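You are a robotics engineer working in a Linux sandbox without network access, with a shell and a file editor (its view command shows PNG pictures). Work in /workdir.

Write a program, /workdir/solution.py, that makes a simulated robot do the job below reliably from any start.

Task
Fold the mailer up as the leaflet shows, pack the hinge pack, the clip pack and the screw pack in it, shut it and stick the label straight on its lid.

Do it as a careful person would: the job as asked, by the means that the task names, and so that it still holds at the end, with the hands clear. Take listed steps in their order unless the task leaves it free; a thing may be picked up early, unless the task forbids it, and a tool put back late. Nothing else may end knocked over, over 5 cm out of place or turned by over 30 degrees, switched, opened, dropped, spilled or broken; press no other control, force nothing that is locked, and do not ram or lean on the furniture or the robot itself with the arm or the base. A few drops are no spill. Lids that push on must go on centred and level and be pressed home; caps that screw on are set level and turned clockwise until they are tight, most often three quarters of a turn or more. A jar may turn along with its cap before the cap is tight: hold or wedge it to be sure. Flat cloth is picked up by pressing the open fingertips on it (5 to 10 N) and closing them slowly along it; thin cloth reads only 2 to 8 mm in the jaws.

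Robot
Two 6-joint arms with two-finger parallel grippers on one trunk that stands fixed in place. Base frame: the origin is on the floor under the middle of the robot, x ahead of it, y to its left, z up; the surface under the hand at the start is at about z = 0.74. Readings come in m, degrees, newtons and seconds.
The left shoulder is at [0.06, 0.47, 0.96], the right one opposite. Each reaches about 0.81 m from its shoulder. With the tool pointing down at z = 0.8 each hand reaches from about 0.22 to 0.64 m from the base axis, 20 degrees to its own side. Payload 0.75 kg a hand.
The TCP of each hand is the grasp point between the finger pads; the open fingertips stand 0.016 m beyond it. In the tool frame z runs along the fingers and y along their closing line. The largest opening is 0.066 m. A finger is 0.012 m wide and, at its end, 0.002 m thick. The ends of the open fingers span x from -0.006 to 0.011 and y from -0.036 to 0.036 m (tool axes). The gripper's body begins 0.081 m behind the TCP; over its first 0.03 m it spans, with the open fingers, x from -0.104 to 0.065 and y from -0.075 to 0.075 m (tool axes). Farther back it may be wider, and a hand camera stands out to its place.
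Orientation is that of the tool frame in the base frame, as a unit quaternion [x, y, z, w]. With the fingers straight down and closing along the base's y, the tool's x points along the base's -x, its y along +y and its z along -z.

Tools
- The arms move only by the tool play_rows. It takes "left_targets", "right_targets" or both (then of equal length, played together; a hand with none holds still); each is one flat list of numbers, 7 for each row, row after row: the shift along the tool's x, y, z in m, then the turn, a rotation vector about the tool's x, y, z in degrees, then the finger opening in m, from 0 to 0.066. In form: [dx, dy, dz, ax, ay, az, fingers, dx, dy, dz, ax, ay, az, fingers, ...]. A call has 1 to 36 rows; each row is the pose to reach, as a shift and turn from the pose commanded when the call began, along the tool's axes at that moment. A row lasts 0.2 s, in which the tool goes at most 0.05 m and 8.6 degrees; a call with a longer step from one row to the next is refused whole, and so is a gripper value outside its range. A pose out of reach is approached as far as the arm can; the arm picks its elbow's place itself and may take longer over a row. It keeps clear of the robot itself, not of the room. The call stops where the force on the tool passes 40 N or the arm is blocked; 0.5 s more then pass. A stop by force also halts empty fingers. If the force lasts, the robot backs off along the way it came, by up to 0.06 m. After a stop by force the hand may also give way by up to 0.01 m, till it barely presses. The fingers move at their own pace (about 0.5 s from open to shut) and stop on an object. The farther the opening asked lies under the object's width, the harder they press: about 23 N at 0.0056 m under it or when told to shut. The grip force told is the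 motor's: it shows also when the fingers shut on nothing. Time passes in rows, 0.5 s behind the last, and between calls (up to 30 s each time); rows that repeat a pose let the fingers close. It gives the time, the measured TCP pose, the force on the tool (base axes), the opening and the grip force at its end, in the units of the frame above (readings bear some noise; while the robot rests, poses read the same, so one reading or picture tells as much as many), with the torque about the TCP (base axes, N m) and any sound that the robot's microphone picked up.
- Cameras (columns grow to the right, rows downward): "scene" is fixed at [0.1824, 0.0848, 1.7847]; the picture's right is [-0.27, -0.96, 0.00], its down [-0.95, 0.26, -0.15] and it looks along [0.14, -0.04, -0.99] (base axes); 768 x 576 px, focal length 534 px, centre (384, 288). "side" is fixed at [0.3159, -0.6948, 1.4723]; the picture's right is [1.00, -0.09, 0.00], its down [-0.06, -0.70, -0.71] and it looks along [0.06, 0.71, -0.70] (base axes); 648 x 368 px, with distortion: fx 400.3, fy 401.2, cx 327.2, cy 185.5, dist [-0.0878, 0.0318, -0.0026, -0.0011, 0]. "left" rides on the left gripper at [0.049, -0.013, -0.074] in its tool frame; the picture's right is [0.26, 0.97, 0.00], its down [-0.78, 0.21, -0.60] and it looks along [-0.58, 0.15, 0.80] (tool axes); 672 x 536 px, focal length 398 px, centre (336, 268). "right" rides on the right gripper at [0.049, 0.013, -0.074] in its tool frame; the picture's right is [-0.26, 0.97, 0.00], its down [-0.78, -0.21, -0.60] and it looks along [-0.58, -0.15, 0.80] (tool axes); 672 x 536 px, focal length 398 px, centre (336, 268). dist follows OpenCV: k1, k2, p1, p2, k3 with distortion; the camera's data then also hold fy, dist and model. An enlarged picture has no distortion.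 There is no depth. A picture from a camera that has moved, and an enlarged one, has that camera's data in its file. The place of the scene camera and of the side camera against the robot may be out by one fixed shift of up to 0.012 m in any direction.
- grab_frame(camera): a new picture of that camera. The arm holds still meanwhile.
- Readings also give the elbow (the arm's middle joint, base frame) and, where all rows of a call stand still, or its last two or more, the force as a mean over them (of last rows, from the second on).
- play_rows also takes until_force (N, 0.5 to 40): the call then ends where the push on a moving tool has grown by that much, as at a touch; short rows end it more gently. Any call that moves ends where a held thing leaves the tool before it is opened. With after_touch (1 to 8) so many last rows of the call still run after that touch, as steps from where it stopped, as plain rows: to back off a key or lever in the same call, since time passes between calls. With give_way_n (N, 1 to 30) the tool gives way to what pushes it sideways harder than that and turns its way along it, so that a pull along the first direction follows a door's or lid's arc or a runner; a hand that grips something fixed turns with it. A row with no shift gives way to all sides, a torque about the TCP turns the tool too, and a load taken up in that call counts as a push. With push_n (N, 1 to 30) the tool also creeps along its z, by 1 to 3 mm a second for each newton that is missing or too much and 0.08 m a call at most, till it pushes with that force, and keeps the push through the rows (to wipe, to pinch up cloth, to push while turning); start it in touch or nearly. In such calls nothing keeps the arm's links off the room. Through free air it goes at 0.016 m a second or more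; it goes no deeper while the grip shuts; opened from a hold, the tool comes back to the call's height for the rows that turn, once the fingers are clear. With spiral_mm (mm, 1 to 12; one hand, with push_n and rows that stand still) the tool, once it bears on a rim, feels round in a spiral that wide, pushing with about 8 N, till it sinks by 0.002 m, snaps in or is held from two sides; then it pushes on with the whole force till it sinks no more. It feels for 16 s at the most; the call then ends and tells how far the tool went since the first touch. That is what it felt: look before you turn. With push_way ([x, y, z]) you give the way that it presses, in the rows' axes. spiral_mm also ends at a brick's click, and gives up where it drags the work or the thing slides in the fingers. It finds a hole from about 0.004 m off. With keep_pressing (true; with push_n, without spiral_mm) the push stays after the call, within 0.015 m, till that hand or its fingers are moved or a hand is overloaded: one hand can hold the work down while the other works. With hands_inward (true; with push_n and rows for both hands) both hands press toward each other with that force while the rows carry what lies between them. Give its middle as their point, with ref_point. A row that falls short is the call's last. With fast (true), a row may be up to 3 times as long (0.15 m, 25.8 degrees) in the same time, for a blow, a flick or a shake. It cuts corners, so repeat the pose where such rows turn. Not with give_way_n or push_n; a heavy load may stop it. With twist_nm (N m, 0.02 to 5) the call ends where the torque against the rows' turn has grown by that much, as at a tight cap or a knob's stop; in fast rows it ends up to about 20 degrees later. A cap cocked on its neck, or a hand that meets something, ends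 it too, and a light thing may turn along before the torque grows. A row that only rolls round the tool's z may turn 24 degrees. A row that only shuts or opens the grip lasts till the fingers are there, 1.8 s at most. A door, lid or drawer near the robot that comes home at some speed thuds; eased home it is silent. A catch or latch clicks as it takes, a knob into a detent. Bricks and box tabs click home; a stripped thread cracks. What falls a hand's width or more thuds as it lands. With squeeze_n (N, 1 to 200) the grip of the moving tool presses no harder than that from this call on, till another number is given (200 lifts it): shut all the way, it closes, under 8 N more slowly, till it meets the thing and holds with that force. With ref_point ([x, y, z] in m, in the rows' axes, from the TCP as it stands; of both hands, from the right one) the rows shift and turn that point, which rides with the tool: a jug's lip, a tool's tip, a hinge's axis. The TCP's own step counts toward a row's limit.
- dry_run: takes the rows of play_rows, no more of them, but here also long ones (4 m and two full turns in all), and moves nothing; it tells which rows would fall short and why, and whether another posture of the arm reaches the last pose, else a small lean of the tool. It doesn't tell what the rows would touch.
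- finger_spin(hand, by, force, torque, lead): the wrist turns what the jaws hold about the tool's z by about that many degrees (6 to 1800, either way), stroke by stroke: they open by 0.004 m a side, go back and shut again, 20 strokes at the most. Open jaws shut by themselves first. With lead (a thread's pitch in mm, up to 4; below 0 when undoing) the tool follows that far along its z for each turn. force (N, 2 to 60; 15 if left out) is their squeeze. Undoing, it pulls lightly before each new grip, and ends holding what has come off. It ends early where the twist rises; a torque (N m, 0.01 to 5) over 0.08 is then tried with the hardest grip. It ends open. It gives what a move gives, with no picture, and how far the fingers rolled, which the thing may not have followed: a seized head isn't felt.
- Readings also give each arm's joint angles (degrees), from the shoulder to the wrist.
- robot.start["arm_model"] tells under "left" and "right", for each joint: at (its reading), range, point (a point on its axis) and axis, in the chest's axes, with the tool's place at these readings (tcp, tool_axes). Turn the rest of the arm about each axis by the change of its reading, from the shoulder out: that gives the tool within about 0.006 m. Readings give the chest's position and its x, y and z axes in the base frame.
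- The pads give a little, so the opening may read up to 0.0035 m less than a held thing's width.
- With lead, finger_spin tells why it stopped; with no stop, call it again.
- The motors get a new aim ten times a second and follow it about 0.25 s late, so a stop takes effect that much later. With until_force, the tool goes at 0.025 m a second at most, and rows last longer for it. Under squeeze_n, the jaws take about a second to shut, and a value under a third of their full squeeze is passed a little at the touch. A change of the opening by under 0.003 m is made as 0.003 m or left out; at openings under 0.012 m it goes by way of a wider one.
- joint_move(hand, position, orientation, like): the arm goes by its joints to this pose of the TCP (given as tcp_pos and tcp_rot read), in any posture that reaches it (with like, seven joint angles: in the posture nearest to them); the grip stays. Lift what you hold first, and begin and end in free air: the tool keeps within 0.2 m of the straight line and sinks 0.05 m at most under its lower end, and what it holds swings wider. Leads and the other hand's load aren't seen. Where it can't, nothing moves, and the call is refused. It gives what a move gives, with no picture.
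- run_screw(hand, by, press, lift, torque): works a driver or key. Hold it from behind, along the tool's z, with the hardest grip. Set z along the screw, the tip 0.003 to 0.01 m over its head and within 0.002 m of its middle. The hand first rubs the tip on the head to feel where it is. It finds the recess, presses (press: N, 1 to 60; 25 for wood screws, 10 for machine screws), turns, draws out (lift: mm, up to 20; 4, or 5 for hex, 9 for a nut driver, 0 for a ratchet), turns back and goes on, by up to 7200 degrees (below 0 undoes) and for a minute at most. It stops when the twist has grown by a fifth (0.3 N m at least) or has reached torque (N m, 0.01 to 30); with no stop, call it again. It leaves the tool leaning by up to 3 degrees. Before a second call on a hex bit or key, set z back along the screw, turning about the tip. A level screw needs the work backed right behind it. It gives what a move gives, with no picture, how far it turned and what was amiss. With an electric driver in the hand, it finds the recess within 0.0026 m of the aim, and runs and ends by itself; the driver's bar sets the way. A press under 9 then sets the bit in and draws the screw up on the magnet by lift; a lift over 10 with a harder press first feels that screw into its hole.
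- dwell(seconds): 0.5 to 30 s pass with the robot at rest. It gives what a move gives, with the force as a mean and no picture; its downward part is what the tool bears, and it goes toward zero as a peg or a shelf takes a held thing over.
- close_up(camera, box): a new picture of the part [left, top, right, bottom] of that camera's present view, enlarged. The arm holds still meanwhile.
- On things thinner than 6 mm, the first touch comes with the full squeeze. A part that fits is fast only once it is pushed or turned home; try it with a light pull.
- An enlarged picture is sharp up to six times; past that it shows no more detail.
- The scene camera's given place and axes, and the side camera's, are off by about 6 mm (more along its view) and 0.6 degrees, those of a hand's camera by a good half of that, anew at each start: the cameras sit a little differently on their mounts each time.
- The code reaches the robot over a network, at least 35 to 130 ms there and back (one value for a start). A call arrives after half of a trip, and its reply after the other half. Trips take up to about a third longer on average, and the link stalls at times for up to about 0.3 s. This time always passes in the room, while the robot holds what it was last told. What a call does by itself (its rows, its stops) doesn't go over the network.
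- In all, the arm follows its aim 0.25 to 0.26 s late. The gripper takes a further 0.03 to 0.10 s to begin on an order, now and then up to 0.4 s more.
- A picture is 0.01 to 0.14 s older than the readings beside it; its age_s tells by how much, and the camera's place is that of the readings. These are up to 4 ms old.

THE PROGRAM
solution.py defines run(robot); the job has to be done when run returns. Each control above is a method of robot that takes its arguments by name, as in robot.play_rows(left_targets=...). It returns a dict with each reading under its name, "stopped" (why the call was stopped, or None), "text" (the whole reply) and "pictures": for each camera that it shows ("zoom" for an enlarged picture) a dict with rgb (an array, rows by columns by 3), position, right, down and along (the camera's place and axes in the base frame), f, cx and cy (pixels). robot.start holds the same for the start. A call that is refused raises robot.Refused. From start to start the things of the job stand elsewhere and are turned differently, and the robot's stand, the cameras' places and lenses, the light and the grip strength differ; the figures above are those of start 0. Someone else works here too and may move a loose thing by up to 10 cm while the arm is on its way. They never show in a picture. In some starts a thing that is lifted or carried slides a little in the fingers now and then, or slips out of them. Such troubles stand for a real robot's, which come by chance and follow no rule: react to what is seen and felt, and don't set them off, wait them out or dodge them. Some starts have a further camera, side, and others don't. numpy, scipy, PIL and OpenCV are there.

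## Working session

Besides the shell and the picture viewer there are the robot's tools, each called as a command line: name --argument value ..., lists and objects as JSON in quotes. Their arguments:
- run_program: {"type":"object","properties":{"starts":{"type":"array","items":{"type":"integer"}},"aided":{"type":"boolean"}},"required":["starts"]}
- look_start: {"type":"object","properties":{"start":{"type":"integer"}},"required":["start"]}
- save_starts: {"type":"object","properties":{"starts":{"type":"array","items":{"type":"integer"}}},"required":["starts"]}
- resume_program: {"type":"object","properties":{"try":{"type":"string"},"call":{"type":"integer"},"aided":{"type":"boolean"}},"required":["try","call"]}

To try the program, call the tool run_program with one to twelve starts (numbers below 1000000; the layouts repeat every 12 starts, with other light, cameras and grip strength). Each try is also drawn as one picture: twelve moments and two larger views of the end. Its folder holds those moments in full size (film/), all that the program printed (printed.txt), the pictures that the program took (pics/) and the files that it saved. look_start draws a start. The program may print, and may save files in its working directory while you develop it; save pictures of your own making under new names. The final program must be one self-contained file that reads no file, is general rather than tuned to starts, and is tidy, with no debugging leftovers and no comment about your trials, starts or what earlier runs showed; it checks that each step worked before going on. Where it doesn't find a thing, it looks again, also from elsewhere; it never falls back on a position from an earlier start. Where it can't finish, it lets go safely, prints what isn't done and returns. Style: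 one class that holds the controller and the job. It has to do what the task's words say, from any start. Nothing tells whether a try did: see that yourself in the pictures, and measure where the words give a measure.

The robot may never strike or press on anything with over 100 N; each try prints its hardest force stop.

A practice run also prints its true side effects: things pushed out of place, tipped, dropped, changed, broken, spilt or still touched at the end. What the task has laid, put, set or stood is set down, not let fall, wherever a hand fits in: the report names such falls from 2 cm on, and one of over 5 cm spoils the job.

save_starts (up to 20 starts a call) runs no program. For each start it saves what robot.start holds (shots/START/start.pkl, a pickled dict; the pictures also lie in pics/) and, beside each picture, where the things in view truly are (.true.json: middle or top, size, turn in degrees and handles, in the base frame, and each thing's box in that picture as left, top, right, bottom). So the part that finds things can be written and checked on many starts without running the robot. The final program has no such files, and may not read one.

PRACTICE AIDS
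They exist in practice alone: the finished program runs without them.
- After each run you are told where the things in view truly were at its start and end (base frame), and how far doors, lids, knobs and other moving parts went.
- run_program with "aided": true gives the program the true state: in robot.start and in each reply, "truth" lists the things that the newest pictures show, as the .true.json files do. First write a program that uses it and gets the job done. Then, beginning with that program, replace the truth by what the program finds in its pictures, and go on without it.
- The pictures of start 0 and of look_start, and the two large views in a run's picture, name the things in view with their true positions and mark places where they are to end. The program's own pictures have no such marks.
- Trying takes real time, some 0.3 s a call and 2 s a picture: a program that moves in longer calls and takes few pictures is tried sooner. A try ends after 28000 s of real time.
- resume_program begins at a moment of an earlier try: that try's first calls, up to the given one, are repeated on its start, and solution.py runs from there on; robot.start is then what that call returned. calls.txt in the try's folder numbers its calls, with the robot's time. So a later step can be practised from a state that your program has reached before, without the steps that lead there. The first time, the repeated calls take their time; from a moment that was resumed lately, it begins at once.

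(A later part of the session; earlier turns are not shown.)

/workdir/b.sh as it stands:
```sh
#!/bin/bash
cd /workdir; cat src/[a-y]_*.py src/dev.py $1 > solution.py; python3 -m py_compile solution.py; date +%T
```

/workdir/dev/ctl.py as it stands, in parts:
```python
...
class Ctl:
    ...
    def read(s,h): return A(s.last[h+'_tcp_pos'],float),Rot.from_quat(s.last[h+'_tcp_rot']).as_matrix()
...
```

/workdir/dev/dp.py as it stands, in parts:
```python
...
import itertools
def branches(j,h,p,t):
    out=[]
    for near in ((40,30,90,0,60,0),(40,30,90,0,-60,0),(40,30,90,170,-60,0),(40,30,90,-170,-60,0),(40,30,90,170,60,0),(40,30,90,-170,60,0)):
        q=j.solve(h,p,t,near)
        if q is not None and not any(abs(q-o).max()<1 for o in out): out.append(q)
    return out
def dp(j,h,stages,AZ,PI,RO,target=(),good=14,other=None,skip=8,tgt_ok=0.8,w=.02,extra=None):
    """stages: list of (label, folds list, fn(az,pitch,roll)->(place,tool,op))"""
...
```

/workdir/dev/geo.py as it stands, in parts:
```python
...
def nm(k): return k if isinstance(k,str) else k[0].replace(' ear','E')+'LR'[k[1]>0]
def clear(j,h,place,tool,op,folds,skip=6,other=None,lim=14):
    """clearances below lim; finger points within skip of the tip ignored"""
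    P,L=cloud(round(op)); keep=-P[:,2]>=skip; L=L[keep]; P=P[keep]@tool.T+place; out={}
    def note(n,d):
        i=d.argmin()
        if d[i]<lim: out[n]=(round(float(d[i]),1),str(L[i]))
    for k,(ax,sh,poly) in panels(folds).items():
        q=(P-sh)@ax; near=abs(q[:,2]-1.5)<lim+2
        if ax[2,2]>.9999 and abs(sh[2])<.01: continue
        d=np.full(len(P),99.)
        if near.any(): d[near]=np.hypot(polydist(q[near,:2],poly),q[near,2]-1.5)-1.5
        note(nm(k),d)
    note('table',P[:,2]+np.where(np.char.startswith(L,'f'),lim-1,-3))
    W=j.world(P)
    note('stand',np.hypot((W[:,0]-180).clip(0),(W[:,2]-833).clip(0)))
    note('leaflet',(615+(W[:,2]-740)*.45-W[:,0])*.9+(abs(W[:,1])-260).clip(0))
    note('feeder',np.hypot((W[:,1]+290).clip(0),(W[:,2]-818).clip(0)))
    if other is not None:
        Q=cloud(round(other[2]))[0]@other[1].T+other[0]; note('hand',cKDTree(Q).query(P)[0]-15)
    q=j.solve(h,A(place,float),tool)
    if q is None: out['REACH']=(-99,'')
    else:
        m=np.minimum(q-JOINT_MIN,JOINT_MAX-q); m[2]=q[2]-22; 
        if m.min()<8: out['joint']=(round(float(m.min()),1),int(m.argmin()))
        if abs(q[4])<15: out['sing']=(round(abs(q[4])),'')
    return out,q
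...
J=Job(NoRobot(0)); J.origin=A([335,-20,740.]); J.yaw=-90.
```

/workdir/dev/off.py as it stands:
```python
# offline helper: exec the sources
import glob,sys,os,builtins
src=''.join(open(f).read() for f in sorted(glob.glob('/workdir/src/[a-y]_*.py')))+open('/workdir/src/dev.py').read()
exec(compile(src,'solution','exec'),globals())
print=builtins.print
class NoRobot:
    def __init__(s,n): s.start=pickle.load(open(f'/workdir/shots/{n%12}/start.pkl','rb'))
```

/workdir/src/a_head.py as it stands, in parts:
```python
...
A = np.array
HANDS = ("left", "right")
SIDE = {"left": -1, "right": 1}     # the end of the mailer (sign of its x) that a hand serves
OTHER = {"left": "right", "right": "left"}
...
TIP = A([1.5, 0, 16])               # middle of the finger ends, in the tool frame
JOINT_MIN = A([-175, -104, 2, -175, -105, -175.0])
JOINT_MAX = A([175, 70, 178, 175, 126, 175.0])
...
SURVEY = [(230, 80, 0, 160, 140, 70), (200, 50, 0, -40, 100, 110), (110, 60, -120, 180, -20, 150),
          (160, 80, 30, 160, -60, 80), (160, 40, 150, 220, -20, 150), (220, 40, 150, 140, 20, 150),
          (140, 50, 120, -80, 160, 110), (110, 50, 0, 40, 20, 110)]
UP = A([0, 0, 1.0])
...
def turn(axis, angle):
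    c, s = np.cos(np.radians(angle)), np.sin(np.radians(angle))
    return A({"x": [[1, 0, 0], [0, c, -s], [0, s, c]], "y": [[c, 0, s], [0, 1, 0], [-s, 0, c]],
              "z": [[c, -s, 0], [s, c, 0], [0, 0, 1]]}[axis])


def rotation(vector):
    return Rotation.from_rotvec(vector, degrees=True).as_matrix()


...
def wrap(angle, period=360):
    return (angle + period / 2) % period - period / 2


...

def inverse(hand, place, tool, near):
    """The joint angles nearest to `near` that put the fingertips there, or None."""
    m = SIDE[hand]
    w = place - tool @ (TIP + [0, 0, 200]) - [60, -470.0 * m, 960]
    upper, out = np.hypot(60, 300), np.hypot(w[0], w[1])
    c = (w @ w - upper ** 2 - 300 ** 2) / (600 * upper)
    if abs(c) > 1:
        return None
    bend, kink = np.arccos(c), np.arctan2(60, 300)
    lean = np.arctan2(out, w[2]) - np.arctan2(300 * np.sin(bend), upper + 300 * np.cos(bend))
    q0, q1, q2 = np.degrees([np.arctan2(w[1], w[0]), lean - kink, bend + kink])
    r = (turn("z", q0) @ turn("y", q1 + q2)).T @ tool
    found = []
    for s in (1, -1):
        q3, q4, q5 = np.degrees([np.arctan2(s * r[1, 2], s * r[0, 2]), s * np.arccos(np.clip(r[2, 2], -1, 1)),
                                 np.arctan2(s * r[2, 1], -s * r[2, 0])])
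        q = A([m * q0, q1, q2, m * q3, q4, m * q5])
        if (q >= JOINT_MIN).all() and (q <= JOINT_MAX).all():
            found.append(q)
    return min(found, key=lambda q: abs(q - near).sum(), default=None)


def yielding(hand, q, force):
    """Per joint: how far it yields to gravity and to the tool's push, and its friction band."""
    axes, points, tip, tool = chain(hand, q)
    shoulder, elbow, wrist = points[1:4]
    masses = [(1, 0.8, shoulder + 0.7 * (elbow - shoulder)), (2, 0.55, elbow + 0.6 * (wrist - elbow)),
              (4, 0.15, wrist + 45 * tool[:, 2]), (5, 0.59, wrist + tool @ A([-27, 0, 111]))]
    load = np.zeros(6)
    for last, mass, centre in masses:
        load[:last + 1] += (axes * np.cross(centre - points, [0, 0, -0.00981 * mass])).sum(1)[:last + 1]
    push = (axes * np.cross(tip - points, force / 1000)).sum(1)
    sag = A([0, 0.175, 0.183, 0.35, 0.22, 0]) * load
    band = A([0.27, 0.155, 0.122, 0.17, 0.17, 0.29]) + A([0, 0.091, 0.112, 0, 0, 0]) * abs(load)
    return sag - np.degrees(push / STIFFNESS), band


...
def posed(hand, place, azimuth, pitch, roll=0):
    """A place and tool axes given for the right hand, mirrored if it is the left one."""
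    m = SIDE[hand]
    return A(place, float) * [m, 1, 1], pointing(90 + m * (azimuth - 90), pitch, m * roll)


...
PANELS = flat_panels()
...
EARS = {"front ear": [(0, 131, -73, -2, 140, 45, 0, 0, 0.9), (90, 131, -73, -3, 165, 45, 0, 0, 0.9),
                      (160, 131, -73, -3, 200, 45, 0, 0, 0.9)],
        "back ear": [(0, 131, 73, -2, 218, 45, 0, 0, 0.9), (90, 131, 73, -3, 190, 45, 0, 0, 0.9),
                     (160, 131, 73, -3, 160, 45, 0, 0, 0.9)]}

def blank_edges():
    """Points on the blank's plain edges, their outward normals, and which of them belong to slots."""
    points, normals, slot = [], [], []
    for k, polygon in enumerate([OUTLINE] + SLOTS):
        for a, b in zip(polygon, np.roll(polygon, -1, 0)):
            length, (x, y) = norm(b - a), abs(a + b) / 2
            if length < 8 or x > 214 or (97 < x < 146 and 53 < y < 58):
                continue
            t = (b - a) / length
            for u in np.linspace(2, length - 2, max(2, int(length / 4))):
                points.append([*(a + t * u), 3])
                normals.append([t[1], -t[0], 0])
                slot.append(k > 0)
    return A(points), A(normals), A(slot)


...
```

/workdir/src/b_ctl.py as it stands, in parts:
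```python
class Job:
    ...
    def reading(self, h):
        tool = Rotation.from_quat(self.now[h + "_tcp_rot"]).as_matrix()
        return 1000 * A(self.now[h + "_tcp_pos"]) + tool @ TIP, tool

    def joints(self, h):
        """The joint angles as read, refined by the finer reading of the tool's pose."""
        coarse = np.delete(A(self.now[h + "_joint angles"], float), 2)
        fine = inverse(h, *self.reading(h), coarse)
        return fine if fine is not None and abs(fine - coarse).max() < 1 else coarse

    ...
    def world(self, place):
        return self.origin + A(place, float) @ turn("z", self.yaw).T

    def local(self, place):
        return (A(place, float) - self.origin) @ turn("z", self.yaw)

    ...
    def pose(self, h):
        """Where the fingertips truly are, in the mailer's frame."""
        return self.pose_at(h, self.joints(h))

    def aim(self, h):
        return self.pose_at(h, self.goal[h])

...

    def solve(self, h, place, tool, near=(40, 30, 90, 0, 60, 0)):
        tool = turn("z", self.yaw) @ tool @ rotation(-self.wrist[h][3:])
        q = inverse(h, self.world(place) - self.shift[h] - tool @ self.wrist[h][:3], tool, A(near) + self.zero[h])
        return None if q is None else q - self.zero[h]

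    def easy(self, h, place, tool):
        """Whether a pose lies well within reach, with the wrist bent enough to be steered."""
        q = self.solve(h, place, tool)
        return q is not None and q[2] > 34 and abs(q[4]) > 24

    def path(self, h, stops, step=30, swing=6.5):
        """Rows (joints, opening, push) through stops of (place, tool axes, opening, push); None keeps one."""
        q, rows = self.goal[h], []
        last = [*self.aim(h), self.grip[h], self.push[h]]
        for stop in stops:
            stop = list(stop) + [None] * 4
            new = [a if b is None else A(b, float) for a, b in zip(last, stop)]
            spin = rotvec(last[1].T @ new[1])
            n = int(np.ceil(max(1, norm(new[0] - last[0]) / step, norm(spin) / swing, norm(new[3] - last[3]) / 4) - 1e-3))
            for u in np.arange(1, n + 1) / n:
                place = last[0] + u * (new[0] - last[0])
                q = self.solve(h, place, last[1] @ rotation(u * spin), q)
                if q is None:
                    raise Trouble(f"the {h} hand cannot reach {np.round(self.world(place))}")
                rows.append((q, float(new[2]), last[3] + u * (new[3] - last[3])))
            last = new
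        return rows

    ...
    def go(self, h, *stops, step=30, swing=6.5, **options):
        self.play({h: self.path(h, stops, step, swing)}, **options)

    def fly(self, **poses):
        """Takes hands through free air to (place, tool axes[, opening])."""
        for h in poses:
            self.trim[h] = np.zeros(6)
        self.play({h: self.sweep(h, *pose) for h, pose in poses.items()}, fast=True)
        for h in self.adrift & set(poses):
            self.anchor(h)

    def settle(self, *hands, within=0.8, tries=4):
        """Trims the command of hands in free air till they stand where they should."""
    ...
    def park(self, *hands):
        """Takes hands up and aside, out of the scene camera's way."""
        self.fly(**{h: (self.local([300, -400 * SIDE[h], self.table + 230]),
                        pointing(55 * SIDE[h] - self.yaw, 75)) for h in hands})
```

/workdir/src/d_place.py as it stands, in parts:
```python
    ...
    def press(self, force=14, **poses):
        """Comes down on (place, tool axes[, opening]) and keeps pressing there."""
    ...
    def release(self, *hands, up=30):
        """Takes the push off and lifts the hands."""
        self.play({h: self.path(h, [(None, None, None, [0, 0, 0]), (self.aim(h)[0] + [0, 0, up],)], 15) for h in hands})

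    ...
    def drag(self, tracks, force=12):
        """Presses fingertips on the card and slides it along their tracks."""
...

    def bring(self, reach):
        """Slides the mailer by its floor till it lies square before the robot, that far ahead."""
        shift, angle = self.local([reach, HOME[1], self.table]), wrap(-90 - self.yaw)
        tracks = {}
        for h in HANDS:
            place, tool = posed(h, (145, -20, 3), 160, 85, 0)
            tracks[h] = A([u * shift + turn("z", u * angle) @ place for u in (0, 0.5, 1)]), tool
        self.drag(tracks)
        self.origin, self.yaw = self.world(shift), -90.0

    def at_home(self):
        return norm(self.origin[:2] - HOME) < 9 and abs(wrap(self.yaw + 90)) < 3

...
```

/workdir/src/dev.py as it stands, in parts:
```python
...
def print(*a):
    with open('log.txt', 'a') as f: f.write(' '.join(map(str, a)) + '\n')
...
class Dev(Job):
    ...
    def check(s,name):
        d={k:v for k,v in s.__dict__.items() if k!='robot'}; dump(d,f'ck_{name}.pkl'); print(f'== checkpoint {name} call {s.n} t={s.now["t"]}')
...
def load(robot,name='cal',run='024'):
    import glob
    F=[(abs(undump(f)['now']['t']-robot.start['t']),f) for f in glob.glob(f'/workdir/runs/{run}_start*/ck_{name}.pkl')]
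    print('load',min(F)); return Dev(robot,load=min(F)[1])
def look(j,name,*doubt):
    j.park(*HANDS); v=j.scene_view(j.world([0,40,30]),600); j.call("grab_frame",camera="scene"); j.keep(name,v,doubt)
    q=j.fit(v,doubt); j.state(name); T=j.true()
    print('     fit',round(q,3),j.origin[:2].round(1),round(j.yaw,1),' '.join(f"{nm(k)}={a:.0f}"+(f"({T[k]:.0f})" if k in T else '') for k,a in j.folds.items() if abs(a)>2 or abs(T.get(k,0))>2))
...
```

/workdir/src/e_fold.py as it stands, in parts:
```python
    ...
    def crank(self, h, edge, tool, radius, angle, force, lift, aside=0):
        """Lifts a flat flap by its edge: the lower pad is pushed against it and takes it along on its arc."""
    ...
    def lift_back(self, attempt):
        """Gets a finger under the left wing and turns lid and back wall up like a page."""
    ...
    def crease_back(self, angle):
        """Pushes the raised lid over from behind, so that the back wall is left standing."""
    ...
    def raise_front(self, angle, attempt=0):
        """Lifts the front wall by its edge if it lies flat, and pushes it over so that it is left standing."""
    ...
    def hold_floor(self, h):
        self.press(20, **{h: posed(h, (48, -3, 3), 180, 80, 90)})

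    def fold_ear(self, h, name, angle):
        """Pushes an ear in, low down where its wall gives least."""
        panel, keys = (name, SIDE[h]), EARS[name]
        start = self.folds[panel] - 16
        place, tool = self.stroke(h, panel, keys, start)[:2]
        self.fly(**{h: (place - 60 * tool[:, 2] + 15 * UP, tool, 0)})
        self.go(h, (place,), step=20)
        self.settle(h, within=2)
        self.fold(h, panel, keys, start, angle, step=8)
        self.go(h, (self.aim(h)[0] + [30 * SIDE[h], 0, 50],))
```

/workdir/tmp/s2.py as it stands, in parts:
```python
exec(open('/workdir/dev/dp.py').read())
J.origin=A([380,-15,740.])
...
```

```bash
cd /workdir && python3 - <<'E'
p='src/a_head.py'; s=open(p).read()
i=s.index('EARS = '); j=s.index('\n\n\ndef blank_edges')
s=s[:i]+'''EARS = {"front ear": [(0, 131, -73, -3, 154, 40, 55, 0, 0.9), (45, 131, -73, -2.5, 162, 39, 35, 0, 0.9),
                      (90, 131, -73, -2.5, 172, 38, 25, 0, 0.9), (160, 131, -73, -2.5, 192, 40, 0, 0, 0.9)],
        "back ear": [(0, 131, 73, -3, 220, 39, 35, 0, 0.9), (45, 131, 73, -2.5, 200, 37, 60, 0, 0.9),
                     (90, 131, 73, -2.5, 180, 35, 90, 0, 0.9), (160, 131, 73, -2.5, 160, 35, 90, 0, 0.9)]}'''+s[j:]
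open(p,'w').write(s)
p='src/e_fold.py'; s=open(p).read()
s=s.replace("posed(h, (48, -3, 3), 180, 80, 90)","posed(h, (38, -14, 3), 150, 84, -120)")
open(p,'w').write(s)
E
cat > dev/sim.py <<'E'
exec(open('/workdir/dev/geo.py').read())
class Sim(Job):
    """kinematic dry run: prints low clearances per call"""
    lim=9; verbose=0
    def __init__(s,x=380,folds=None):
        super().__init__(NoRobot(0)); s.origin=A([x,-15,740.]); s.yaw=-90.; s.folds={**dict.fromkeys(list(PANELS)[1:],0.),**(folds or {})}; s.moving=(); s.on=False; s.t=0
        s.adrift=set(); s.park(*HANDS); s.on=True
    def call(s,name,**a): s.t+=a.get('seconds',0); return {'stopped':None,'text':''}
    def joints(s,h): return s.goal[h] if h in s.goal else super().joints(h)
    def opening(s,h): return s.grip[h]
    def ang(s,*a): pass
    def show(s,*a): pass
    def snap(s,*a,**k): pass
    def fold(s,h,panel,*a,**k):
        s.moving=(nm(panel),); super().fold(h,panel,*a,**k); s.moving=()
    def play(s,plans,ways=None,**o):
        import inspect
        who='<'.join(f'{f.function}:{f.lineno}' if f.function not in('go','fly') else f.function for f in inspect.stack()[1:4])
        worst={}; n=max(map(len,plans.values())); s.t+=.2*n+.6
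        for k in range(n):
            for h,p in plans.items(): s.goal[h],s.grip[h],s.push[h]=p[min(k,len(p)-1)]
            if not s.on: continue
            for h in plans:
                q=s.goal[h]; c,_=clear(s,h,*s.aim(h),s.grip[h],s.folds,skip=14,other=(*s.aim(OTHER[h]),s.grip[OTHER[h]]),lim=s.lim+6)
                for x in ('sing','joint','REACH'): c.pop(x,0)
                c={a:v for a,v in c.items() if (v[0]<s.lim or a in('stand','feeder','leaflet','hand')) and not(a in s.moving)}
                if q[4]<24: c['q4']=(round(q[4]),'')
                m=np.minimum(q-JOINT_MIN,JOINT_MAX-q); m[2]=q[2]-24
                if m.min()<7: c['joint']=(round(m.min()),int(m.argmin()))
                for a,v in c.items():
                    if v[0]<worst.get((h[0],a),(99,))[0]: worst[h[0],a]=(*v,f'{k+1}/{n}')
        if worst or s.verbose: print(who,' '.join(f'{h}:{a}={v[0]}({v[1]},{v[2]})' for (h,a),v in worst.items()), *([s.goal[h].round() for h in plans] if s.verbose or 1 else []))
E
cat > tmp/s1.py <<'E'
exec(open('/workdir/dev/sim.py').read())
s=Sim(338); s.lim=5
s.folds={}
for h in HANDS:
  print([s.solve(h,*(lambda p,t:(p,t))(*posed(h,pose[3:],*pose[:3])))[3:5].round().tolist() for pose in SURVEY])
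s=Sim(338); s.lift_back(0); s.folds['wing',-1]=13; s.park(*HANDS); s.crease_back(142); s.park(*HANDS); s.bring(380); s.park(*HANDS); s.raise_front(142); s.park(*HANDS)
print('EARS')
for h in HANDS[::-1]:
    s.hold_floor(OTHER[h])
    for n in EARS: s.fold_ear(h,n,152)
    s.release(OTHER[h],up=80); s.park(*HANDS)
print(s.t)
E
time python3 tmp/s1.py
```

```text
[[10.0, 73.0], [40.0, 67.0], [-35.0, 34.0], [4.0, 38.0], [95.0, 31.0], [50.0, 78.0], [-3.0, 38.0], [-54.0, 36.0]]
[[10.0, 70.0], [42.0, 65.0], [-35.0, 32.0], [5.0, 36.0], [90.0, 35.0], [49.0, 79.0], [-1.0, 32.0], [-57.0, 33.0]]
crank 4.5 0.0 0.0 [0. 0. 0.]
go<back_off:884<lift_back:898 l:wingL=-1.2(f+18,1/3) [  20.   32.  114.  105.   61. -102.]
press:728<crease_back:903<<module>:6 r:feeder=13.6(d405,1/7) [ 41.  25. 120.   9.  31. 123.]
go<crease_back:907<<module>:6 l:wingL=-0.7(f-51,4/4) l:lid=6.8(f-15,4/4) [ 23.  57.  78.  95.  73. -90.]
go<swing:826<fold:847 l:lid=2.5(f+15,5/43) l:wingL=-1.5(f-27,2/43) [  42.   28.  113.   74.   48. -127.]
go<fold:852<fold:15 l:wingL=2.7(f+60,19/19) [  25.   50.   82.   86.   80. -101.]
release:738<crease_back:910<<module>:6 r:feeder=13.6(d405,1/8) [ 41.  20. 120.   8.  36. 124.]
drag:780<bring:790<<module>:6 l:wingL=1.8(rail,6/6) r:wingR=2.1(rail,6/6) l:lid=-0.2(d405,6/6) r:lid=-0.2(d405,6/6) l:tuck=7.9(d405,6/6) r:tuck=7.9(d405,6/6) [ 48.  36.  99.   3.  41. -24.] [ 45.  33. 105.   3.  38. -28.]
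release:738<drag:781<bring:790 l:lid=-0.2(d405,1/6) l:tuck=7.7(d405,5/6) l:wingL=0.8(rail,5/6) r:lid=-0.2(d405,1/6) r:tuck=7.7(d405,5/6) r:wingR=2.1(rail,1/6) [ 48.  32.  99.   3.  45. -24.] [ 45.  29. 104.   3.  42. -27.]
press:726<raise_front:914<<module>:6 r:wingR=8.7(d405,1/2) [ 35.  38. 110.  96.  30. -42.]
go<crank:865<raise_front:917 l:hand=9.4(cam,4/4) [ 68.  56.  57.  -8.  64. 161.]
go<crank:866<raise_front:917 l:hand=9.4(cam,1/2) [ 68.  56.  57.  -8.  64. 161.]
go<crank:867<raise_front:917 l:hand=9.4(cam,1/2) [ 68.  56.  57.  -8.  64. 161.]
go<crank:875<raise_front:917 l:hand=10.1(cam,1/19) [ 66.  54.  52.  -8.  70. 158.]
crank 6 0.0 0.0 [0. 0. 0.]
go<raise_front:925<<module>:6 l:front=-1.2(f+18,3/3) [ 65.  48.  74.  -7.  46. 159.]
go<swing:826<fold:847 l:hand=9.8(cam,25/25) l:joint=4(5,25/25) [ 63.  48.  71. -25.  43. 171.]
go<fold:852<fold:15 l:hand=9.8(cam,1/10) l:joint=4(5,1/10) [ 62.  47.  68.  -5.  51. 155.]
go<back_off:884<raise_front:929 r:feeder=13.8(rail,4/4) [ 29.  25. 120.  85.  34. -36.]
EARS
fly<fold_ear:939<<module>:10 r:q4=-36(,8/8) r:feeder=0.0(rail,8/8) [ 41.  13. 151. -31. -36.  66.]
go<fold_ear:940<<module>:10 r:feeder=0.0(rail,1/4) r:q4=-41(,4/4) r:frontER=4.3(f-21,4/4) [ 45.  29. 141. -22. -41.  60.]
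go<swing:826<fold:847 r:feeder=0.6(rail,5/23) r:q4=-44(,23/23) [ 36.  38. 112. -93. -44.  44.]
go<fold:852<fold:15 r:q4=-44(,1/11) [ 35.  32. 127. -60. -39.  52.]
go<fold_ear:943<<module>:10 r:feeder=12.7(rail,1/2) r:q4=-38(,1/2) [ 30.  21. 132. -73. -38.  63.]
fly<fold_ear:939<<module>:10 r:q4=-33(,1/14) r:feeder=0.0(cam,3/14) [ 17.  57.  59.  46.  90. -89.]
go<fold_ear:940<<module>:10 r:feeder=8.0(cam,1/4) [ 22.  59.  64.  48.  81. -92.]
go<swing:826<fold:847 r:feeder=3.7(body,13/34) [ 36.  39. 113. 123.  36. -61.]
go<fold:852<fold:15 r:feeder=14.9(body,13/13) [ 25.  42. 105.  81.  52. -60.]
go<fold_ear:943<<module>:10 r:feeder=0.1(rail,2/2) [ 21.  33. 109.  75.  55. -55.]
fly<fold_ear:939<<module>:10 l:q4=-33(,8/8) [ 47.  15. 147. -25. -33.  65.]
go<fold_ear:940<<module>:10 l:q4=-37(,4/4) l:frontEL=4.3(f+21,4/4) [ 50.  30. 136. -18. -37.  60.]
go<swing:826<fold:847 l:q4=-42(,23/23) l:wingL=7.7(rail,20/23) [ 40.  39. 107. -93. -42.  49.]
go<fold:852<fold:15 l:q4=-42(,1/11) l:wingL=8.0(rail,4/11) [ 39.  33. 123. -58. -36.  54.]
go<fold_ear:943<<module>:10 l:q4=-35(,1/2) [ 35.  22. 128. -70. -35.  65.]
fly<fold_ear:939<<module>:10 l:q4=-30(,1/14) [ 20.  59.  54.  47.  90. -85.]
253.2000000000001
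real	0m8.792s
user	0m8.851s
sys	0m0.120s
```

```bash
cd /workdir && python3 - <<'E'
import json,glob
for n in range(12):
    T={}
    for f in glob.glob(f'/workdir/shots/{n}/pics/*.true.json'):
        d=json.load(open(f))
        for t in (d if isinstance(d,list) else d['things']):
            if not t['name'].startswith('mailer ') : T[t['name']]=t
    print(n,' | '.join(f"{k.split()[-1] if k.startswith('label') else k[:5]} {int(t['centre'][0]*1000)},{int(t['centre'][1]*1000)},{t['yaw']:.0f}" for k,t in sorted(T.items())))
E
```

```text
0 clip  572,273,-105 | hinge 272,342,-142 | label 462,-352,-79 | maile 317,55,-78 | screw 392,307,17
1 clip  409,444,17 | hinge 285,295,98 | label 438,-335,-117 | maile 378,-66,-108 | screw 445,286,161
2 clip  495,289,142 | hinge 578,421,56 | label 368,-345,-82 | maile 362,25,-60 | screw 389,270,108
3 clip  365,407,64 | hinge 638,410,112 | label 515,-350,-95 | maile 374,8,-57 | screw 530,456,45
4 clip  466,257,-32 | hinge 326,297,48 | label 499,-400,-89 | maile 445,52,132 | screw 520,369,-151
5 clip  490,266,-87 | hinge 348,477,92 | label 528,-341,-76 | maile 425,-42,75 | screw 505,356,-62
6 clip  611,440,-79 | hinge 343,304,1 | label 460,-365,-56 | maile 508,98,86 | screw 447,422,-105
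7 clip  441,270,37 | hinge 525,358,7 | label 457,-408,-115 | maile 354,-72,-92 | screw 287,274,-92
8 clip  505,281,-174 | hinge 403,446,23 | label 396,-329,-90 | maile 362,45,-106 | screw 555,214,92
9 clip  352,274,154 | hinge 574,249,100 | label 536,-411,-113 | maile 315,-93,-113 | screw 239,280,-44
10 clip  342,339,-58 | hinge 450,251,-151 | label 432,-352,-99 | maile 409,-110,58 | screw 627,353,-71
11 clip  309,279,-5 | hinge 405,233,148 | label 455,-428,-66 | maile 342,10,-81 | screw 574,427,124
```

```bash
cd /workdir && python3 - <<'E'
p='src/a_head.py'; s=open(p).read()
i=s.index('    found = []\n    for s in (1, -1):'); j=s.index('\n\n\ndef yielding')
s=s[:i]+'''    q3, q4, q5 = np.degrees([np.arctan2(r[1, 2], r[0, 2]), np.arccos(np.clip(r[2, 2], -1, 1)), np.arctan2(r[2, 1], -r[2, 0])])
    q = A([m * q0, q1, q2, m * q3, q4, m * q5])
    return q if (q >= JOINT_MIN).all() and (q <= JOINT_MAX).all() else None'''+s[j:]
s=s.replace('''def inverse(hand, place, tool, near):
    """The joint angles nearest to `near` that put the fingertips there, or None."""''','''def inverse(hand, place, tool):
    """The joint angles that put the fingertips there, with the elbow up and the wrist bent down, or None."""''')
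s=s.replace("JOINT_MIN = A([-175, -104, 2, -175, -105, -175.0])","JOINT_MIN = A([-175, -104, 2, -175, 0, -175.0])")
open(p,'w').write(s)
p='src/b_ctl.py'; s=open(p).read()
s=s.replace("inverse(h, *self.reading(h), coarse)","inverse(h, *self.reading(h))").replace("def solve(self, h, place, tool, near=(40, 30, 90, 0, 60, 0)):","def solve(self, h, place, tool):").replace(", tool, A(near) + self.zero[h])",", tool)")
s=s.replace("q, rows = self.goal[h], []","rows = []").replace("rotation(u * spin), q)","rotation(u * spin))").replace("abs(q[4]) > 24","q[4] > 24")
open(p,'w').write(s)
p='src/d_place.py'; s=open(p).read()
i=s.index('    def bring('); j=s.index('    def at_home')
s=s[:i]+'''    def bring(self, x, y):
        """Slides the mailer by its floor till it lies square at that place before the robot."""
        shift, angle = self.local([x, y, self.table]), wrap(-90 - self.yaw)
        h = "left" if self.origin[1] + y > 30 else "right"
        place, tool = posed(h, (15, -12, 3), *FLOOR_HOLD)
        self.drag({h: (A([u * shift + turn("z", u * angle) @ place for u in (0, 0.5, 1)]), tool)})
        self.origin, self.yaw = self.world(shift), -90.0

'''+s[j:]
s=s.replace("*FLOOR_HOLD","150, 84, -120")
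open(p,'w').write(s)
p='dev/dp.py'; s=open(p).read()
i=s.index('def branches'); j=s.index('def dp')
s=s[:i]+"def branches(j,h,p,t):\n    q=j.solve(h,p,t); return [] if q is None else [q]\n"+s[j:]
open(p,'w').write(s)
p='dev/geo.py'; s=open(p).read()
s=s.replace("(W[:,1]+290)","(W[:,1]+255)").replace("note('feeder',np.hypot((W[:,1]+255).clip(0),(W[:,2]-818).clip(0)))","note('feeder',np.sqrt((W[:,1]+255).clip(0)**2+(W[:,2]-818).clip(0)**2+(325-W[:,0]).clip(0)**2))\n    note('packs',np.hypot((175-W[:,1]).clip(0),(W[:,2]-757).clip(0))+6)")
open(p,'w').write(s)
p='dev/sim.py'; s=open(p).read()
s=s.replace("    def fold(s","    def drag(s,*a,**k):\n        on=s.on; s.on=False; super().drag(*a,**k); s.on=on\n    def fold(s").replace("a in('stand','feeder','leaflet','hand')","a in('stand','leaflet','hand')")
open(p,'w').write(s)
E
cat > tmp/s1.py <<'E'
exec(open('/workdir/dev/sim.py').read())
s=Sim(380,{'back':78,'front':78,('wing',-1):13})
for h in HANDS:
    s.hold_floor(OTHER[h])
    for n in EARS: print(h,n); s.fold_ear(h,n,152)
    s.release(OTHER[h],up=80); s.park(*HANDS); s.bring(380,45); s.park(*HANDS)
print(s.t)
E
time python3 tmp/s1.py
```

```text
left front ear
go<fold_ear:933<<module>:5 l:frontEL=4.3(f+21,4/4) [  50.   30.  136.  162.   37. -120.]
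go<swing:819<fold:840 l:wingL=7.9(rail,20/23) [  40.   39.  107.   87.   42. -131.]
go<fold:845<fold:17 l:wingL=8.2(rail,4/11) [  39.   33.  123.  122.   36. -126.]
left back ear
fly<fold_ear:932<<module>:5 l:wingL=-1.5(f-15,4/6) [ 20.  59.  54.  47.  90. -85.]
go<fold_ear:933<<module>:5 l:packs=6.3(cam,4/4) [ 25.  62.  59.  49.  81. -88.]
go<swing:819<fold:840 l:packs=6.3(cam,1/34) [ 39.  41. 108. 124.  33. -59.]
go<fold:845<fold:17 l:packs=6.7(rail,1/13) [ 28.  43. 101.  82.  50. -57.]
right front ear
go<fold_ear:933<<module>:5 r:frontER=4.3(f-21,4/4) [  53.   32.  131.  165.   33. -119.]
right back ear
fly<fold_ear:932<<module>:5 r:wingR=-1.5(f-33,4/7) r:lid=6.9(f-21,4/7) [ 23.  62.  48.  48.  90. -81.]
go<fold_ear:933<<module>:5 r:joint=5(1,4/4) [ 27.  65.  53.  50.  82. -84.]
go<swing:819<fold:840 r:joint=5(1,1/34) [ 42.  43. 103. 124.  29. -56.]
128.00000000000003
real	0m3.705s
user	0m3.812s
sys	0m0.076s
```

```bash
cd /workdir && python3 - <<'E'
p='src/a_head.py'; s=open(p).read()
s=s.replace("[(0, 131, 73, -3, 220, 39, 35, 0, 0.9), (45, 131, 73, -2.5, 200, 37, 60, 0, 0.9)","[(0, 131, 73, -3, 215, 44, 45, 0, 0.9), (45, 131, 73, -2.5, 200, 41, 60, 0, 0.9)")
s=s.replace('''

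def blank_edges''','''
# Strokes that fold a side, in the plane across its creases. Each row: x and z of the finger that works; pitch
# and opening of the hand; the push along x and z. RAISE works with the lower finger and ROLL with the upper one.
RAISE = [(216, 45, 80, 66, 0, 0), (216, 7, 80, 66, 0, 0), (203, 8, 80, 66, -0.8, 0), (196, 19, 80, 66, -1.5, 0.3),
         (186, 30, 80, 66, -1.5, 0.3), (162, 59, 78, 66, -1.2, 0.1), (131, 81, 70, 50, -1.1, -0.1),
         (95, 88, 62, 40, -1, -0.5), (66, 81, 58, 36, -1, -1), (58, 66, 58, 36, -0.7, -1.6), (57, 52, 60, 36, -0.3, -1.7)]
ROLL = [(160, 90, 52, 50, 0, 0), (128, 76, 52, 50, -0.3, 0), (98, 80, 52, 48, -0.6, -0.4), (71, 75, 52, 46, -0.9, -0.8),
        (64, 58, 55, 46, -0.8, -1.4), (67, 43, 62, 37, -0.5, -1.5), (76, 33, 75, 24, -0.5, -1), (84, 29, 85, 15, -0.8, -0.5),
        (89.5, 28, 89, 9, -1, 0)]


def blank_edges''').replace("35, 90, 0, 0.9)]}\n\n# Strokes","35, 90, 0, 0.9)]}\n# Strokes")
open(p,'w').write(s)
p='src/e_fold.py'; s=open(p).read()
s=s.replace("(place - 60 * tool[:, 2] + 15 * UP, tool, 0)","(place - 80 * tool[:, 2] + 10 * UP, tool, 0)")
s=s.replace("        self.go(h, (self.aim(h)[0] + [30 * SIDE[h], 0, 50],))\n","        self.go(h, (self.aim(h)[0] + [90 * SIDE[h], 0, 60],))\n")
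s+='''
    def side_stops(self, h, keys, finger):
        """The stops of a stroke across a side's creases; finger is 1 for the lower one and -1 for the upper."""
        stops = []
        for x, z, pitch, opening, push_x, push_z in keys:
            place, tool = posed(h, (x, -12, z), 180, pitch, -90)
            stops.append((place + finger * opening / 2 * tool[:, 1] * np.sign(-SIDE[h] * tool[0, 1]), tool, opening,
                          A([SIDE[h] * push_x, 0, push_z])))
        return stops

    def hold_end(self, h):
        """Holds the mailer down at the hand's own end."""
        standing = self.folds["inner", SIDE[h]] > 45
        self.press(18, **{h: posed(h, (94.5, -12, 58.5) if standing else (80, -12, 3), 180, 78, -90)})

    def raise_side(self, h, attempt=0):
        self.crank(h, *posed(h, (212.7, -8, 0), 180, 82, -90), 59, 45, 4 + attempt, 1.1)
        self.snap('cranked')
        stops = self.side_stops(h, RAISE, 1)
        self.go(h, *stops[:2], step=15)
        self.settle(h, within=1.5)
        self.go(h, *stops[2:], step=8)
        self.call("dwell", seconds=5)
        self.snap('raised')
        self.go(h, *[(*stop[:3], 0 * UP) for stop in stops[:-4:-1]], (stops[-5][0] + 35 * UP,), step=15)

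    def roll_side(self, h):
        stops = self.side_stops(h, ROLL, -1)
        self.fly(**{h: stops[0][:3]})
        self.go(h, *stops[1:4], step=10)
        for stop in stops[4:]:
            self.go(h, stop, step=4)
            self.ang()
        self.snap('rolled')
        self.go(h, (None, None, 0), (None,), (None,), squeeze_n=10)
        self.snap('pinched')
        self.go(h, (None, None, 30, 0 * UP), (None,), (self.aim(h)[0] + 60 * UP,))
'''
open(p,'w').write(s)
E
cat > tmp/s1.py <<'E'
exec(open('/workdir/dev/sim.py').read())
s=Sim(380,{'back':78,'front':78,('wing',-1):13})
for h in HANDS:
    m=SIDE[h]
    s.hold_end(OTHER[h])
    for n in EARS: print(h,n); s.fold_ear(h,n,152)
    print('raise'); s.raise_side(h); s.folds.update({('outer',m):50,('top',m):55}); s.folds.update({'back':84,'front':84}); s.moving=tuple(nm((k,m)) for k in('outer','top','inner','front ear','back ear'))
    print('roll'); s.roll_side(h); s.folds.update({(k,m):90 for k in('outer','top','inner')}); s.moving=()
    s.release(OTHER[h],up=80); s.park(*HANDS); s.bring(380,40); s.park(*HANDS)
print(s.t)
E
time python3 tmp/s1.py
```

```text
left front ear
go<fold_ear:941<<module>:6 l:frontEL=4.3(f+21,5/5) [  50.   30.  136.  162.   37. -120.]
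go<swing:827<fold:848 l:wingL=7.9(rail,20/23) [  40.   39.  107.   87.   42. -131.]
go<fold:853<fold:17 l:wingL=8.2(rail,4/11) [  39.   33.  123.  122.   36. -126.]
left back ear
go<fold_ear:941<<module>:6 l:backEL=6.6(f-18,5/5) [ 26.  57.  67.  48.  73. -76.]
go<swing:827<fold:848 l:packs=6.7(rail,29/29) [ 39.  41. 108. 124.  33. -59.]
go<fold:853<fold:17 l:packs=6.7(rail,1/13) [ 29.  43. 101.  80.  49. -55.]
raise
go<crank:862<raise_side:961 l:packs=8.7(f-15,2/2) [  41.   31.  106.   10.   38. -147.]
go<crank:864<raise_side:961 l:packs=6.0(f-15,2/4) [  41.   32.  106.   10.   37. -147.]
go<crank:866<raise_side:961 l:packs=6.0(f-15,1/4) [  42.   33.  105.   10.   37. -146.]
go<crank:867<raise_side:961 l:packs=6.0(f-15,1/2) [  42.   33.  105.   10.   37. -146.]
go<crank:868<raise_side:961 l:packs=6.0(f-15,1/2) [  42.   33.  105.   10.   37. -146.]
go<crank:876<raise_side:961 l:packs=6.0(f-15,1/19) [  43.   29.  101.    8.   45. -142.]
crank 4 0.0 0.0 [0. 0. 0.]
roll
go<roll_side:974<<module>:8 l:wingL=4.1(cam,11/11) l:joint=6(5,11/11) [ 41.  30. 108.  63.  32. 169.]
go<roll_side:976<<module>:8 l:wingL=2.2(cam,4/5) l:joint=0(5,5/5) [ 42.  32. 105.  57.  30. 175.]Traceback (most recent call last):
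  File "/workdir/tmp/s1.py", line 8, in <module>
    print('roll'); s.roll_side(h); s.folds.update({(k,m):90 for k in('outer','top','inner')}); s.moving=()
                   ~~~~~~~~~~~^^^
  File "solution", line 976, in roll_side
  File "solution", line 430, in go
  File "solution", line 388, in path
Trouble: the left hand cannot reach [368.  68. 781.]

real	0m3.452s
user	0m3.518s
sys	0m0.084s
```

```bash
cd /workdir && cat > tmp/s1.py <<'E'
exec(open('/workdir/dev/geo.py').read())
for h,y in (('left',-15),('right',40)):
  J.origin=A([380,y,740.])
  for lean in (0,8,16):
    for x,z,p in ((150,70,66),(85,50,66),(85,50,60),(94,28,89)):
        pl,t=posed(h,(x,-16,z),180,p,-90); t=turn('x',lean)@t
        q=J.solve(h,pl,t); c,_=clear(J,h,pl,t,40,{'back':85,('wing',-1):13,'front':85},lim=20)
        print(h,lean,x,z,p,t[:,2].round(2),None if q is None else q.round(),c)
E
python3 tmp/s1.py
```

```text
left 0 150 70 66 [ 0.41  0.   -0.91] [  39.   23.  110.   33.   36. -166.] {}
left 0 85 50 66 [ 0.41  0.   -0.91] [  46.   32.   99.   30.   35. -157.] {'lid': (18.2, 'cam'), 'wingL': (4.7, 'cam')}
left 0 85 50 60 [ 0.5   0.   -0.87] [  44.   31.  103.   44.   31. -171.] {'wingL': (4.5, 'cam'), 'joint': (4.0, 5)}
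left 0 94 28 89 [ 0.02  0.   -1.  ] [  52.   41.   83.    1.   56. -128.] {'lid': (13.9, 'cam'), 'wingL': (6.3, 'cam')}
left 8 150 70 66 [ 0.41  0.13 -0.9 ] [  42.   20.  115.   31.   25. -165.] {}
left 8 85 50 66 [ 0.41  0.13 -0.9 ] [  49.   29.  104.   24.   25. -153.] {'wingL': (15.4, 'cam')}
left 8 85 50 60 [ 0.5   0.12 -0.86] [  47.   29.  108.   45.   21. -174.] {'wingL': (15.1, 'cam'), 'joint': (0.6, 5)}
left 8 94 28 89 [ 0.02  0.14 -0.99] [  55.   38.   88.   -8.   48. -120.] {'front': (19.1, 'f+39'), 'wingL': (18.6, 'cam')}
left 16 150 70 66 [ 0.41  0.25 -0.88] [  45.   19.  120.   26.   15. -162.] {'sing': (15, '')}
left 16 85 50 66 [ 0.41  0.25 -0.88] [  52.   28.  109.   12.   15. -143.] {}
left 16 85 50 60 [ 0.5   0.24 -0.83] None {'REACH': (-99, '')}
left 16 94 28 89 [ 0.02  0.28 -0.96] [  58.   36.   93.  -19.   43. -109.] {'front': (12.6, 'f+42'), 'frontEL': (14.0, 'f-42')}
right 0 150 70 66 [-0.41  0.   -0.91] [  42.   25.  106.   31.   36. -161.] {}
right 0 85 50 66 [-0.41  0.   -0.91] [  48.   34.   94.   27.   36. -152.] {'lid': (18.2, 'cam'), 'wingR': (14.7, 'cam')}
right 0 85 50 60 [-0.5   0.   -0.87] [  46.   33.   99.   41.   32. -166.] {'wingR': (14.5, 'cam')}
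right 0 94 28 89 [-0.02  0.   -1.  ] [  54.   44.   76.    1.   59. -127.] {'lid': (13.9, 'cam'), 'wingR': (13.9, 'cam')}
right 8 150 70 66 [-0.41  0.13 -0.9 ] [  45.   23.  111.   27.   26. -159.] {}
right 8 85 50 66 [-0.41  0.13 -0.9 ] [  51.   32.   99.   21.   27. -148.] {}
right 8 85 50 60 [-0.5   0.12 -0.86] [  49.   31.  103.   39.   22. -167.] {}
right 8 94 28 89 [-0.02  0.14 -0.99] [  57.   41.   82.   -8.   52. -119.] {'front': (19.1, 'f-39')}
right 16 150 70 66 [-0.41  0.25 -0.88] [  48.   21.  116.   19.   16. -153.] {}
right 16 85 50 66 [-0.41  0.25 -0.88] [  54.   30.  104.    7.   17. -136.] {}
right 16 85 50 60 [-0.5   0.24 -0.83] [  52.   30.  108.   37.   12. -167.] {'sing': (12, '')}
right 16 94 28 89 [-0.02  0.28 -0.96] [  59.   40.   87.  -19.   46. -109.] {'front': (12.6, 'f-42'), 'frontER': (14.0, 'f+42')}
```

```bash
cd /workdir && python3 - <<'E'
p='src/a_head.py'; s=open(p).read()
i=s.index('RAISE = '); j=s.index('\n\n\ndef blank_edges')
s=s[:i]+'''RAISE = [(216, 45, 80, 66, 0, 0), (216, 7, 80, 66, 0, 0), (203, 8, 80, 66, -0.8, 0), (196, 19, 80, 66, -1.5, 0.3),
         (186, 30, 80, 66, -1.5, 0.3), (162, 59, 78, 66, -1.2, 0.1), (131, 81, 72, 50, -1.1, -0.1),
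         (95, 88, 69, 40, -1, -0.5), (66, 81, 69, 36, -1, -1), (58, 66, 69, 36, -0.7, -1.6), (57, 52, 69, 36, -0.3, -1.7)]
ROLL = [(160, 105, 69, 46, 0, 0), (142, 76, 69, 46, 0, 0), (126, 76, 69, 46, -0.3, 0), (98, 80, 69, 46, -0.6, -0.4),
        (71, 75, 69, 44, -0.9, -0.8), (64, 58, 69, 41, -0.8, -1.4), (67, 43, 69, 36, -0.5, -1.5),
        (76, 33, 76, 24, -0.5, -1), (84, 29, 85, 15, -0.8, -0.5), (89.5, 28, 89, 12, -1, 0)]'''+s[j:]
open(p,'w').write(s)
p='src/e_fold.py'; s=open(p).read()
s=s.replace('''            place, tool = posed(h, (x, -12, z), 180, pitch, -90)
''','''            place, tool = posed(h, (x, -17, z), 180, pitch, -90)
            tool = turn("x", 5) @ tool
''').replace("*stops[1:4], step=10)\n        for stop in stops[4:]","*stops[1:5], step=10)\n        for stop in stops[5:]")
open(p,'w').write(s)
E
cat > tmp/s1.py <<'E'
exec(open('/workdir/dev/sim.py').read())
s=Sim(380,{'back':78,'front':78,('wing',-1):13})
for h in HANDS:
    m=SIDE[h]
    s.hold_end(OTHER[h])
    for n in EARS: s.fold_ear(h,n,152)
    print('raise'); s.raise_side(h); s.folds.update({('outer',m):50,('top',m):55}); s.folds.update({'back':84,'front':84}); s.moving=tuple(nm((k,m)) for k in('outer','top','inner','front ear','back ear'))
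    print('roll'); s.roll_side(h); s.folds.update({(k,m):90 for k in('outer','top','inner')}); s.moving=()
    s.release(OTHER[h],up=80); s.park(*HANDS); s.bring(380,40); s.park(*HANDS)
print(s.t)
E
python3 tmp/s1.py | grep -v 'packs'
cat > dev/e18.py <<'E'
def main(robot):
    j=load(robot,'brought','044')
    j.raise_front(142); look(j,'front','front'); j.check('front')
    j.hold_end('right')
    for n in EARS: j.fold_ear('left',n,152); j.snap(n)
    j.release('right',up=80)
    look(j,'ears',('front ear',-1),('back ear',-1)); j.check('ears')
    j.hold_end('right'); j.trace=1
    j.raise_side('left'); j.snap('rest'); j.check('raised')
    j.roll_side('left'); j.trace=0
    j.release('right',up=80); j.folds.update({(k,-1):90 for k in('outer','top','inner')})
    look(j,'side'); j.check('left')
E
./b.sh dev/e18.py
```

```text
go<fold_ear:941<<module>:6 l:frontEL=4.3(f+21,5/5) [  50.   30.  136.  162.   37. -120.]
go<swing:827<fold:848 l:wingL=7.9(rail,20/23) [  40.   39.  107.   87.   42. -131.]
go<fold:853<fold:17 l:wingL=8.2(rail,4/11) [  39.   33.  123.  122.   36. -126.]
go<fold_ear:941<<module>:6 l:backEL=6.6(f-18,5/5) [ 26.  57.  67.  48.  73. -76.]
raise
crank 4 0.0 0.0 [0. 0. 0.]
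roll
release:741<<module>:9 r:wingR=8.7(cam,1/11) [  47.   29.   94.   11.   49. -139.]
fly<park:456<<module>:9 r:lid=0.2(cam,1/10) r:tuck=1.7(rail,2/10) [  7. -26. 131.  12.  66. -52.] [  7. -26. 131.  12.  66. -52.]
press:729<hold_end:959<<module>:5 l:wingL=6.3(cam,2/2) [  43.   26.  102.   12.   44. -145.]
press:731<hold_end:959<<module>:5 l:wingL=5.1(cam,1/6) [  43.   27.  102.   13.   43. -145.]
go<fold_ear:941<<module>:6 r:frontER=5.2(f-15,5/5) [  52.   31.  132.  164.   34. -119.]
go<swing:827<fold:848 r:wingR=4.9(rail,20/23) r:front=7.9(f+42,23/23) [  42.   42.  102.   86.   41. -127.]
go<fold:853<fold:17 r:front=7.9(f+42,1/11) r:wingR=5.4(rail,4/11) [  42.   35.  119.  123.   34. -124.]
go<fold_ear:944<<module>:6 r:feeder=3.8(cam,4/4) [  29.   19.  132.  105.   38. -115.]
go<fold_ear:941<<module>:6 r:backER=7.9(f+18,5/5) [ 28.  58.  63.  48.  73. -73.]
go<swing:827<fold:848 r:wingR=8.7(rail,29/29) [ 42.  43. 105. 125.  30. -57.]
go<fold:853<fold:17 r:wingR=8.7(rail,1/13) [ 32.  44.  98.  81.  47. -53.]
go<fold_ear:944<<module>:6 r:feeder=0.0(rail,2/4) [ 21.  31. 110.  72.  54. -53.]
raise
fly<crank:861<raise_side:962 r:feeder=0.0(f-75,1/11) [  43.   30.  102.    9.   43. -143.]
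crank 4 0.0 0.0 [0. 0. 0.]
roll
release:741<<module>:9 l:wingL=5.1(cam,1/11) [  43.   19.   98.   11.   56. -142.]
fly<park:456<<module>:9 l:lid=4.6(cam,1/9) l:tuck=7.9(cam,1/9) [  7. -26. 131.  12.  66. -52.] [  7. -26. 131.  12.  66. -52.]
211.2000000000001
08:14:57
```

resume_program --try "044_start4" --call 246 --aided true

```text
start 4: the program ran to its end; ended at 357 s after 18 calls; force stops 0; side effects: pk mailer is still touched; picture: runs/047_start4/film.png
truly, at the start (base frame, m): mailer middle [0.445, 0.052, 0.741], turned 132.0 degrees; hinge pack middle [0.326, 0.297, 0.748], turned 48.0 degrees; mailer inside top [0.442, 0.049, 0.743], turned 132.0 degrees; clip pack middle [0.466, 0.257, 0.748], turned -32.0 degrees; screw pack middle [0.52, 0.369, 0.748], turned -151.0 degrees; label middle [0.499, -0.4, 0.815], turned -89.0 degrees; mailer right inner wall middle [0.32, 0.191, 0.741], turned to 0.0 degrees (shut 90.0, open 0.0); mailer right wall top middle [0.34, 0.169, 0.741], turned to 0.0 degrees (shut 90.0, open 0.0); mailer lid middle [0.324, -0.056, 0.741], turned to -0.0 degrees (shut 90.0, open 0.0); mailer right outer wall middle [0.361, 0.146, 0.741], turned to -0.0 degrees (shut 90.0, open 0.0); mailer back wall middle [0.384, -0.002, 0.741], turned to -0.0 degrees (shut 90.0, open 0.0); mailer right front ear middle [0.425, 0.194, 0.741], turned to -0.0 degrees (shut 90.0, open 0.0); mailer left lid wing middle [0.395, -0.136, 0.741], turned to 0.0 degrees (shut 90.0, open 0.0); mailer tuck flap middle [0.268, -0.107, 0.741], turned to -0.0 degrees (shut 90.0, open 0.0); mailer left back ear middle [0.464, -0.09, 0.741], turned to 0.0 degrees (shut 90.0, open 0.0); mailer right lid wing middle [0.252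, 0.023, 0.741], turned to 0.0 degrees (shut 90.0, open 0.0)
truly, at the end (base frame, m): mailer middle [0.382, -0.01, 0.741], turned -91.0 degrees; hinge pack middle [0.326, 0.297, 0.748], turned 48.0 degrees; mailer inside top [0.386, -0.01, 0.743], turned -91.0 degrees; clip pack middle [0.466, 0.257, 0.748], turned -32.0 degrees; screw pack middle [0.52, 0.369, 0.748], turned -151.0 degrees; label middle [0.499, -0.4, 0.815], turned -89.0 degrees; mailer right outer wall middle [0.381, -0.136, 0.742], turned to 0.0 degrees (shut 90.0, open 0.0); mailer right back ear middle [0.441, -0.129, 0.767], turned to -1.2 degrees (shut 90.0, open 0.0); mailer right wall top middle [0.381, -0.167, 0.742], turned to 0.1 degrees (shut 90.0, open 0.0); mailer front wall middle [0.301, -0.009, 0.745], turned to 7.3 degrees (shut 90.0, open 0.0); mailer right inner wall middle [0.38, -0.197, 0.742], turned to 0.0 degrees (shut 90.0, open 0.0); mailer back wall middle [0.442, -0.011, 0.769], turned to 78.0 degrees (shut 90.0, open 0.0); mailer right front ear middle [0.301, -0.128, 0.745], turned to 0.6 degrees (shut 90.0, open 0.0); mailer right lid wing middle [0.457, -0.118, 0.848], turned to 0.1 degrees (shut 90.0, open 0.0); mailer lid middle [0.458, -0.011, 0.847], turned to 0.8 degrees (shut 90.0, open 0.0); mailer left front ear middle [0.304, 0.109, 0.745], turned to 0.0 degrees (shut 90.0, open 0.0)
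truly, parts that move: mailer right inner wall turns from 90 (shut) to 0 (open) degrees: 0 at the start, 0 to 0 on the way, 0 at the end; mailer right wall top turns from 90 (shut) to 0 (open) degrees: 0 at the start, 0 to 0.1 on the way, 0.1 at the end; mailer lid turns from 90 (shut) to 0 (open) degrees: -0 at the start, -0 to 0.8 on the way, 0.8 at the end; mailer right outer wall turns from 90 (shut) to 0 (open) degrees: -0 at the start, -0 to -0 on the way, 0 at the end; mailer back wall turns from 90 (shut) to 0 (open) degrees: -0 at the start, -0 to 78.1 on the way, 78 at the end; mailer right front ear turns from 90 (shut) to 0 (open) degrees: -0 at the start, -0 to 0.6 on the way, 0.6 at the end; mailer left lid wing turns from 90 (shut) to 0 (open) degrees: 0 at the start, 0 to 12.7 on the way, 12.7 at the end; mailer tuck flap turns from 90 (shut) to 0 (open) degrees: -0 at the start, -0 to 0.1 on the way, 0.1 at the end
```

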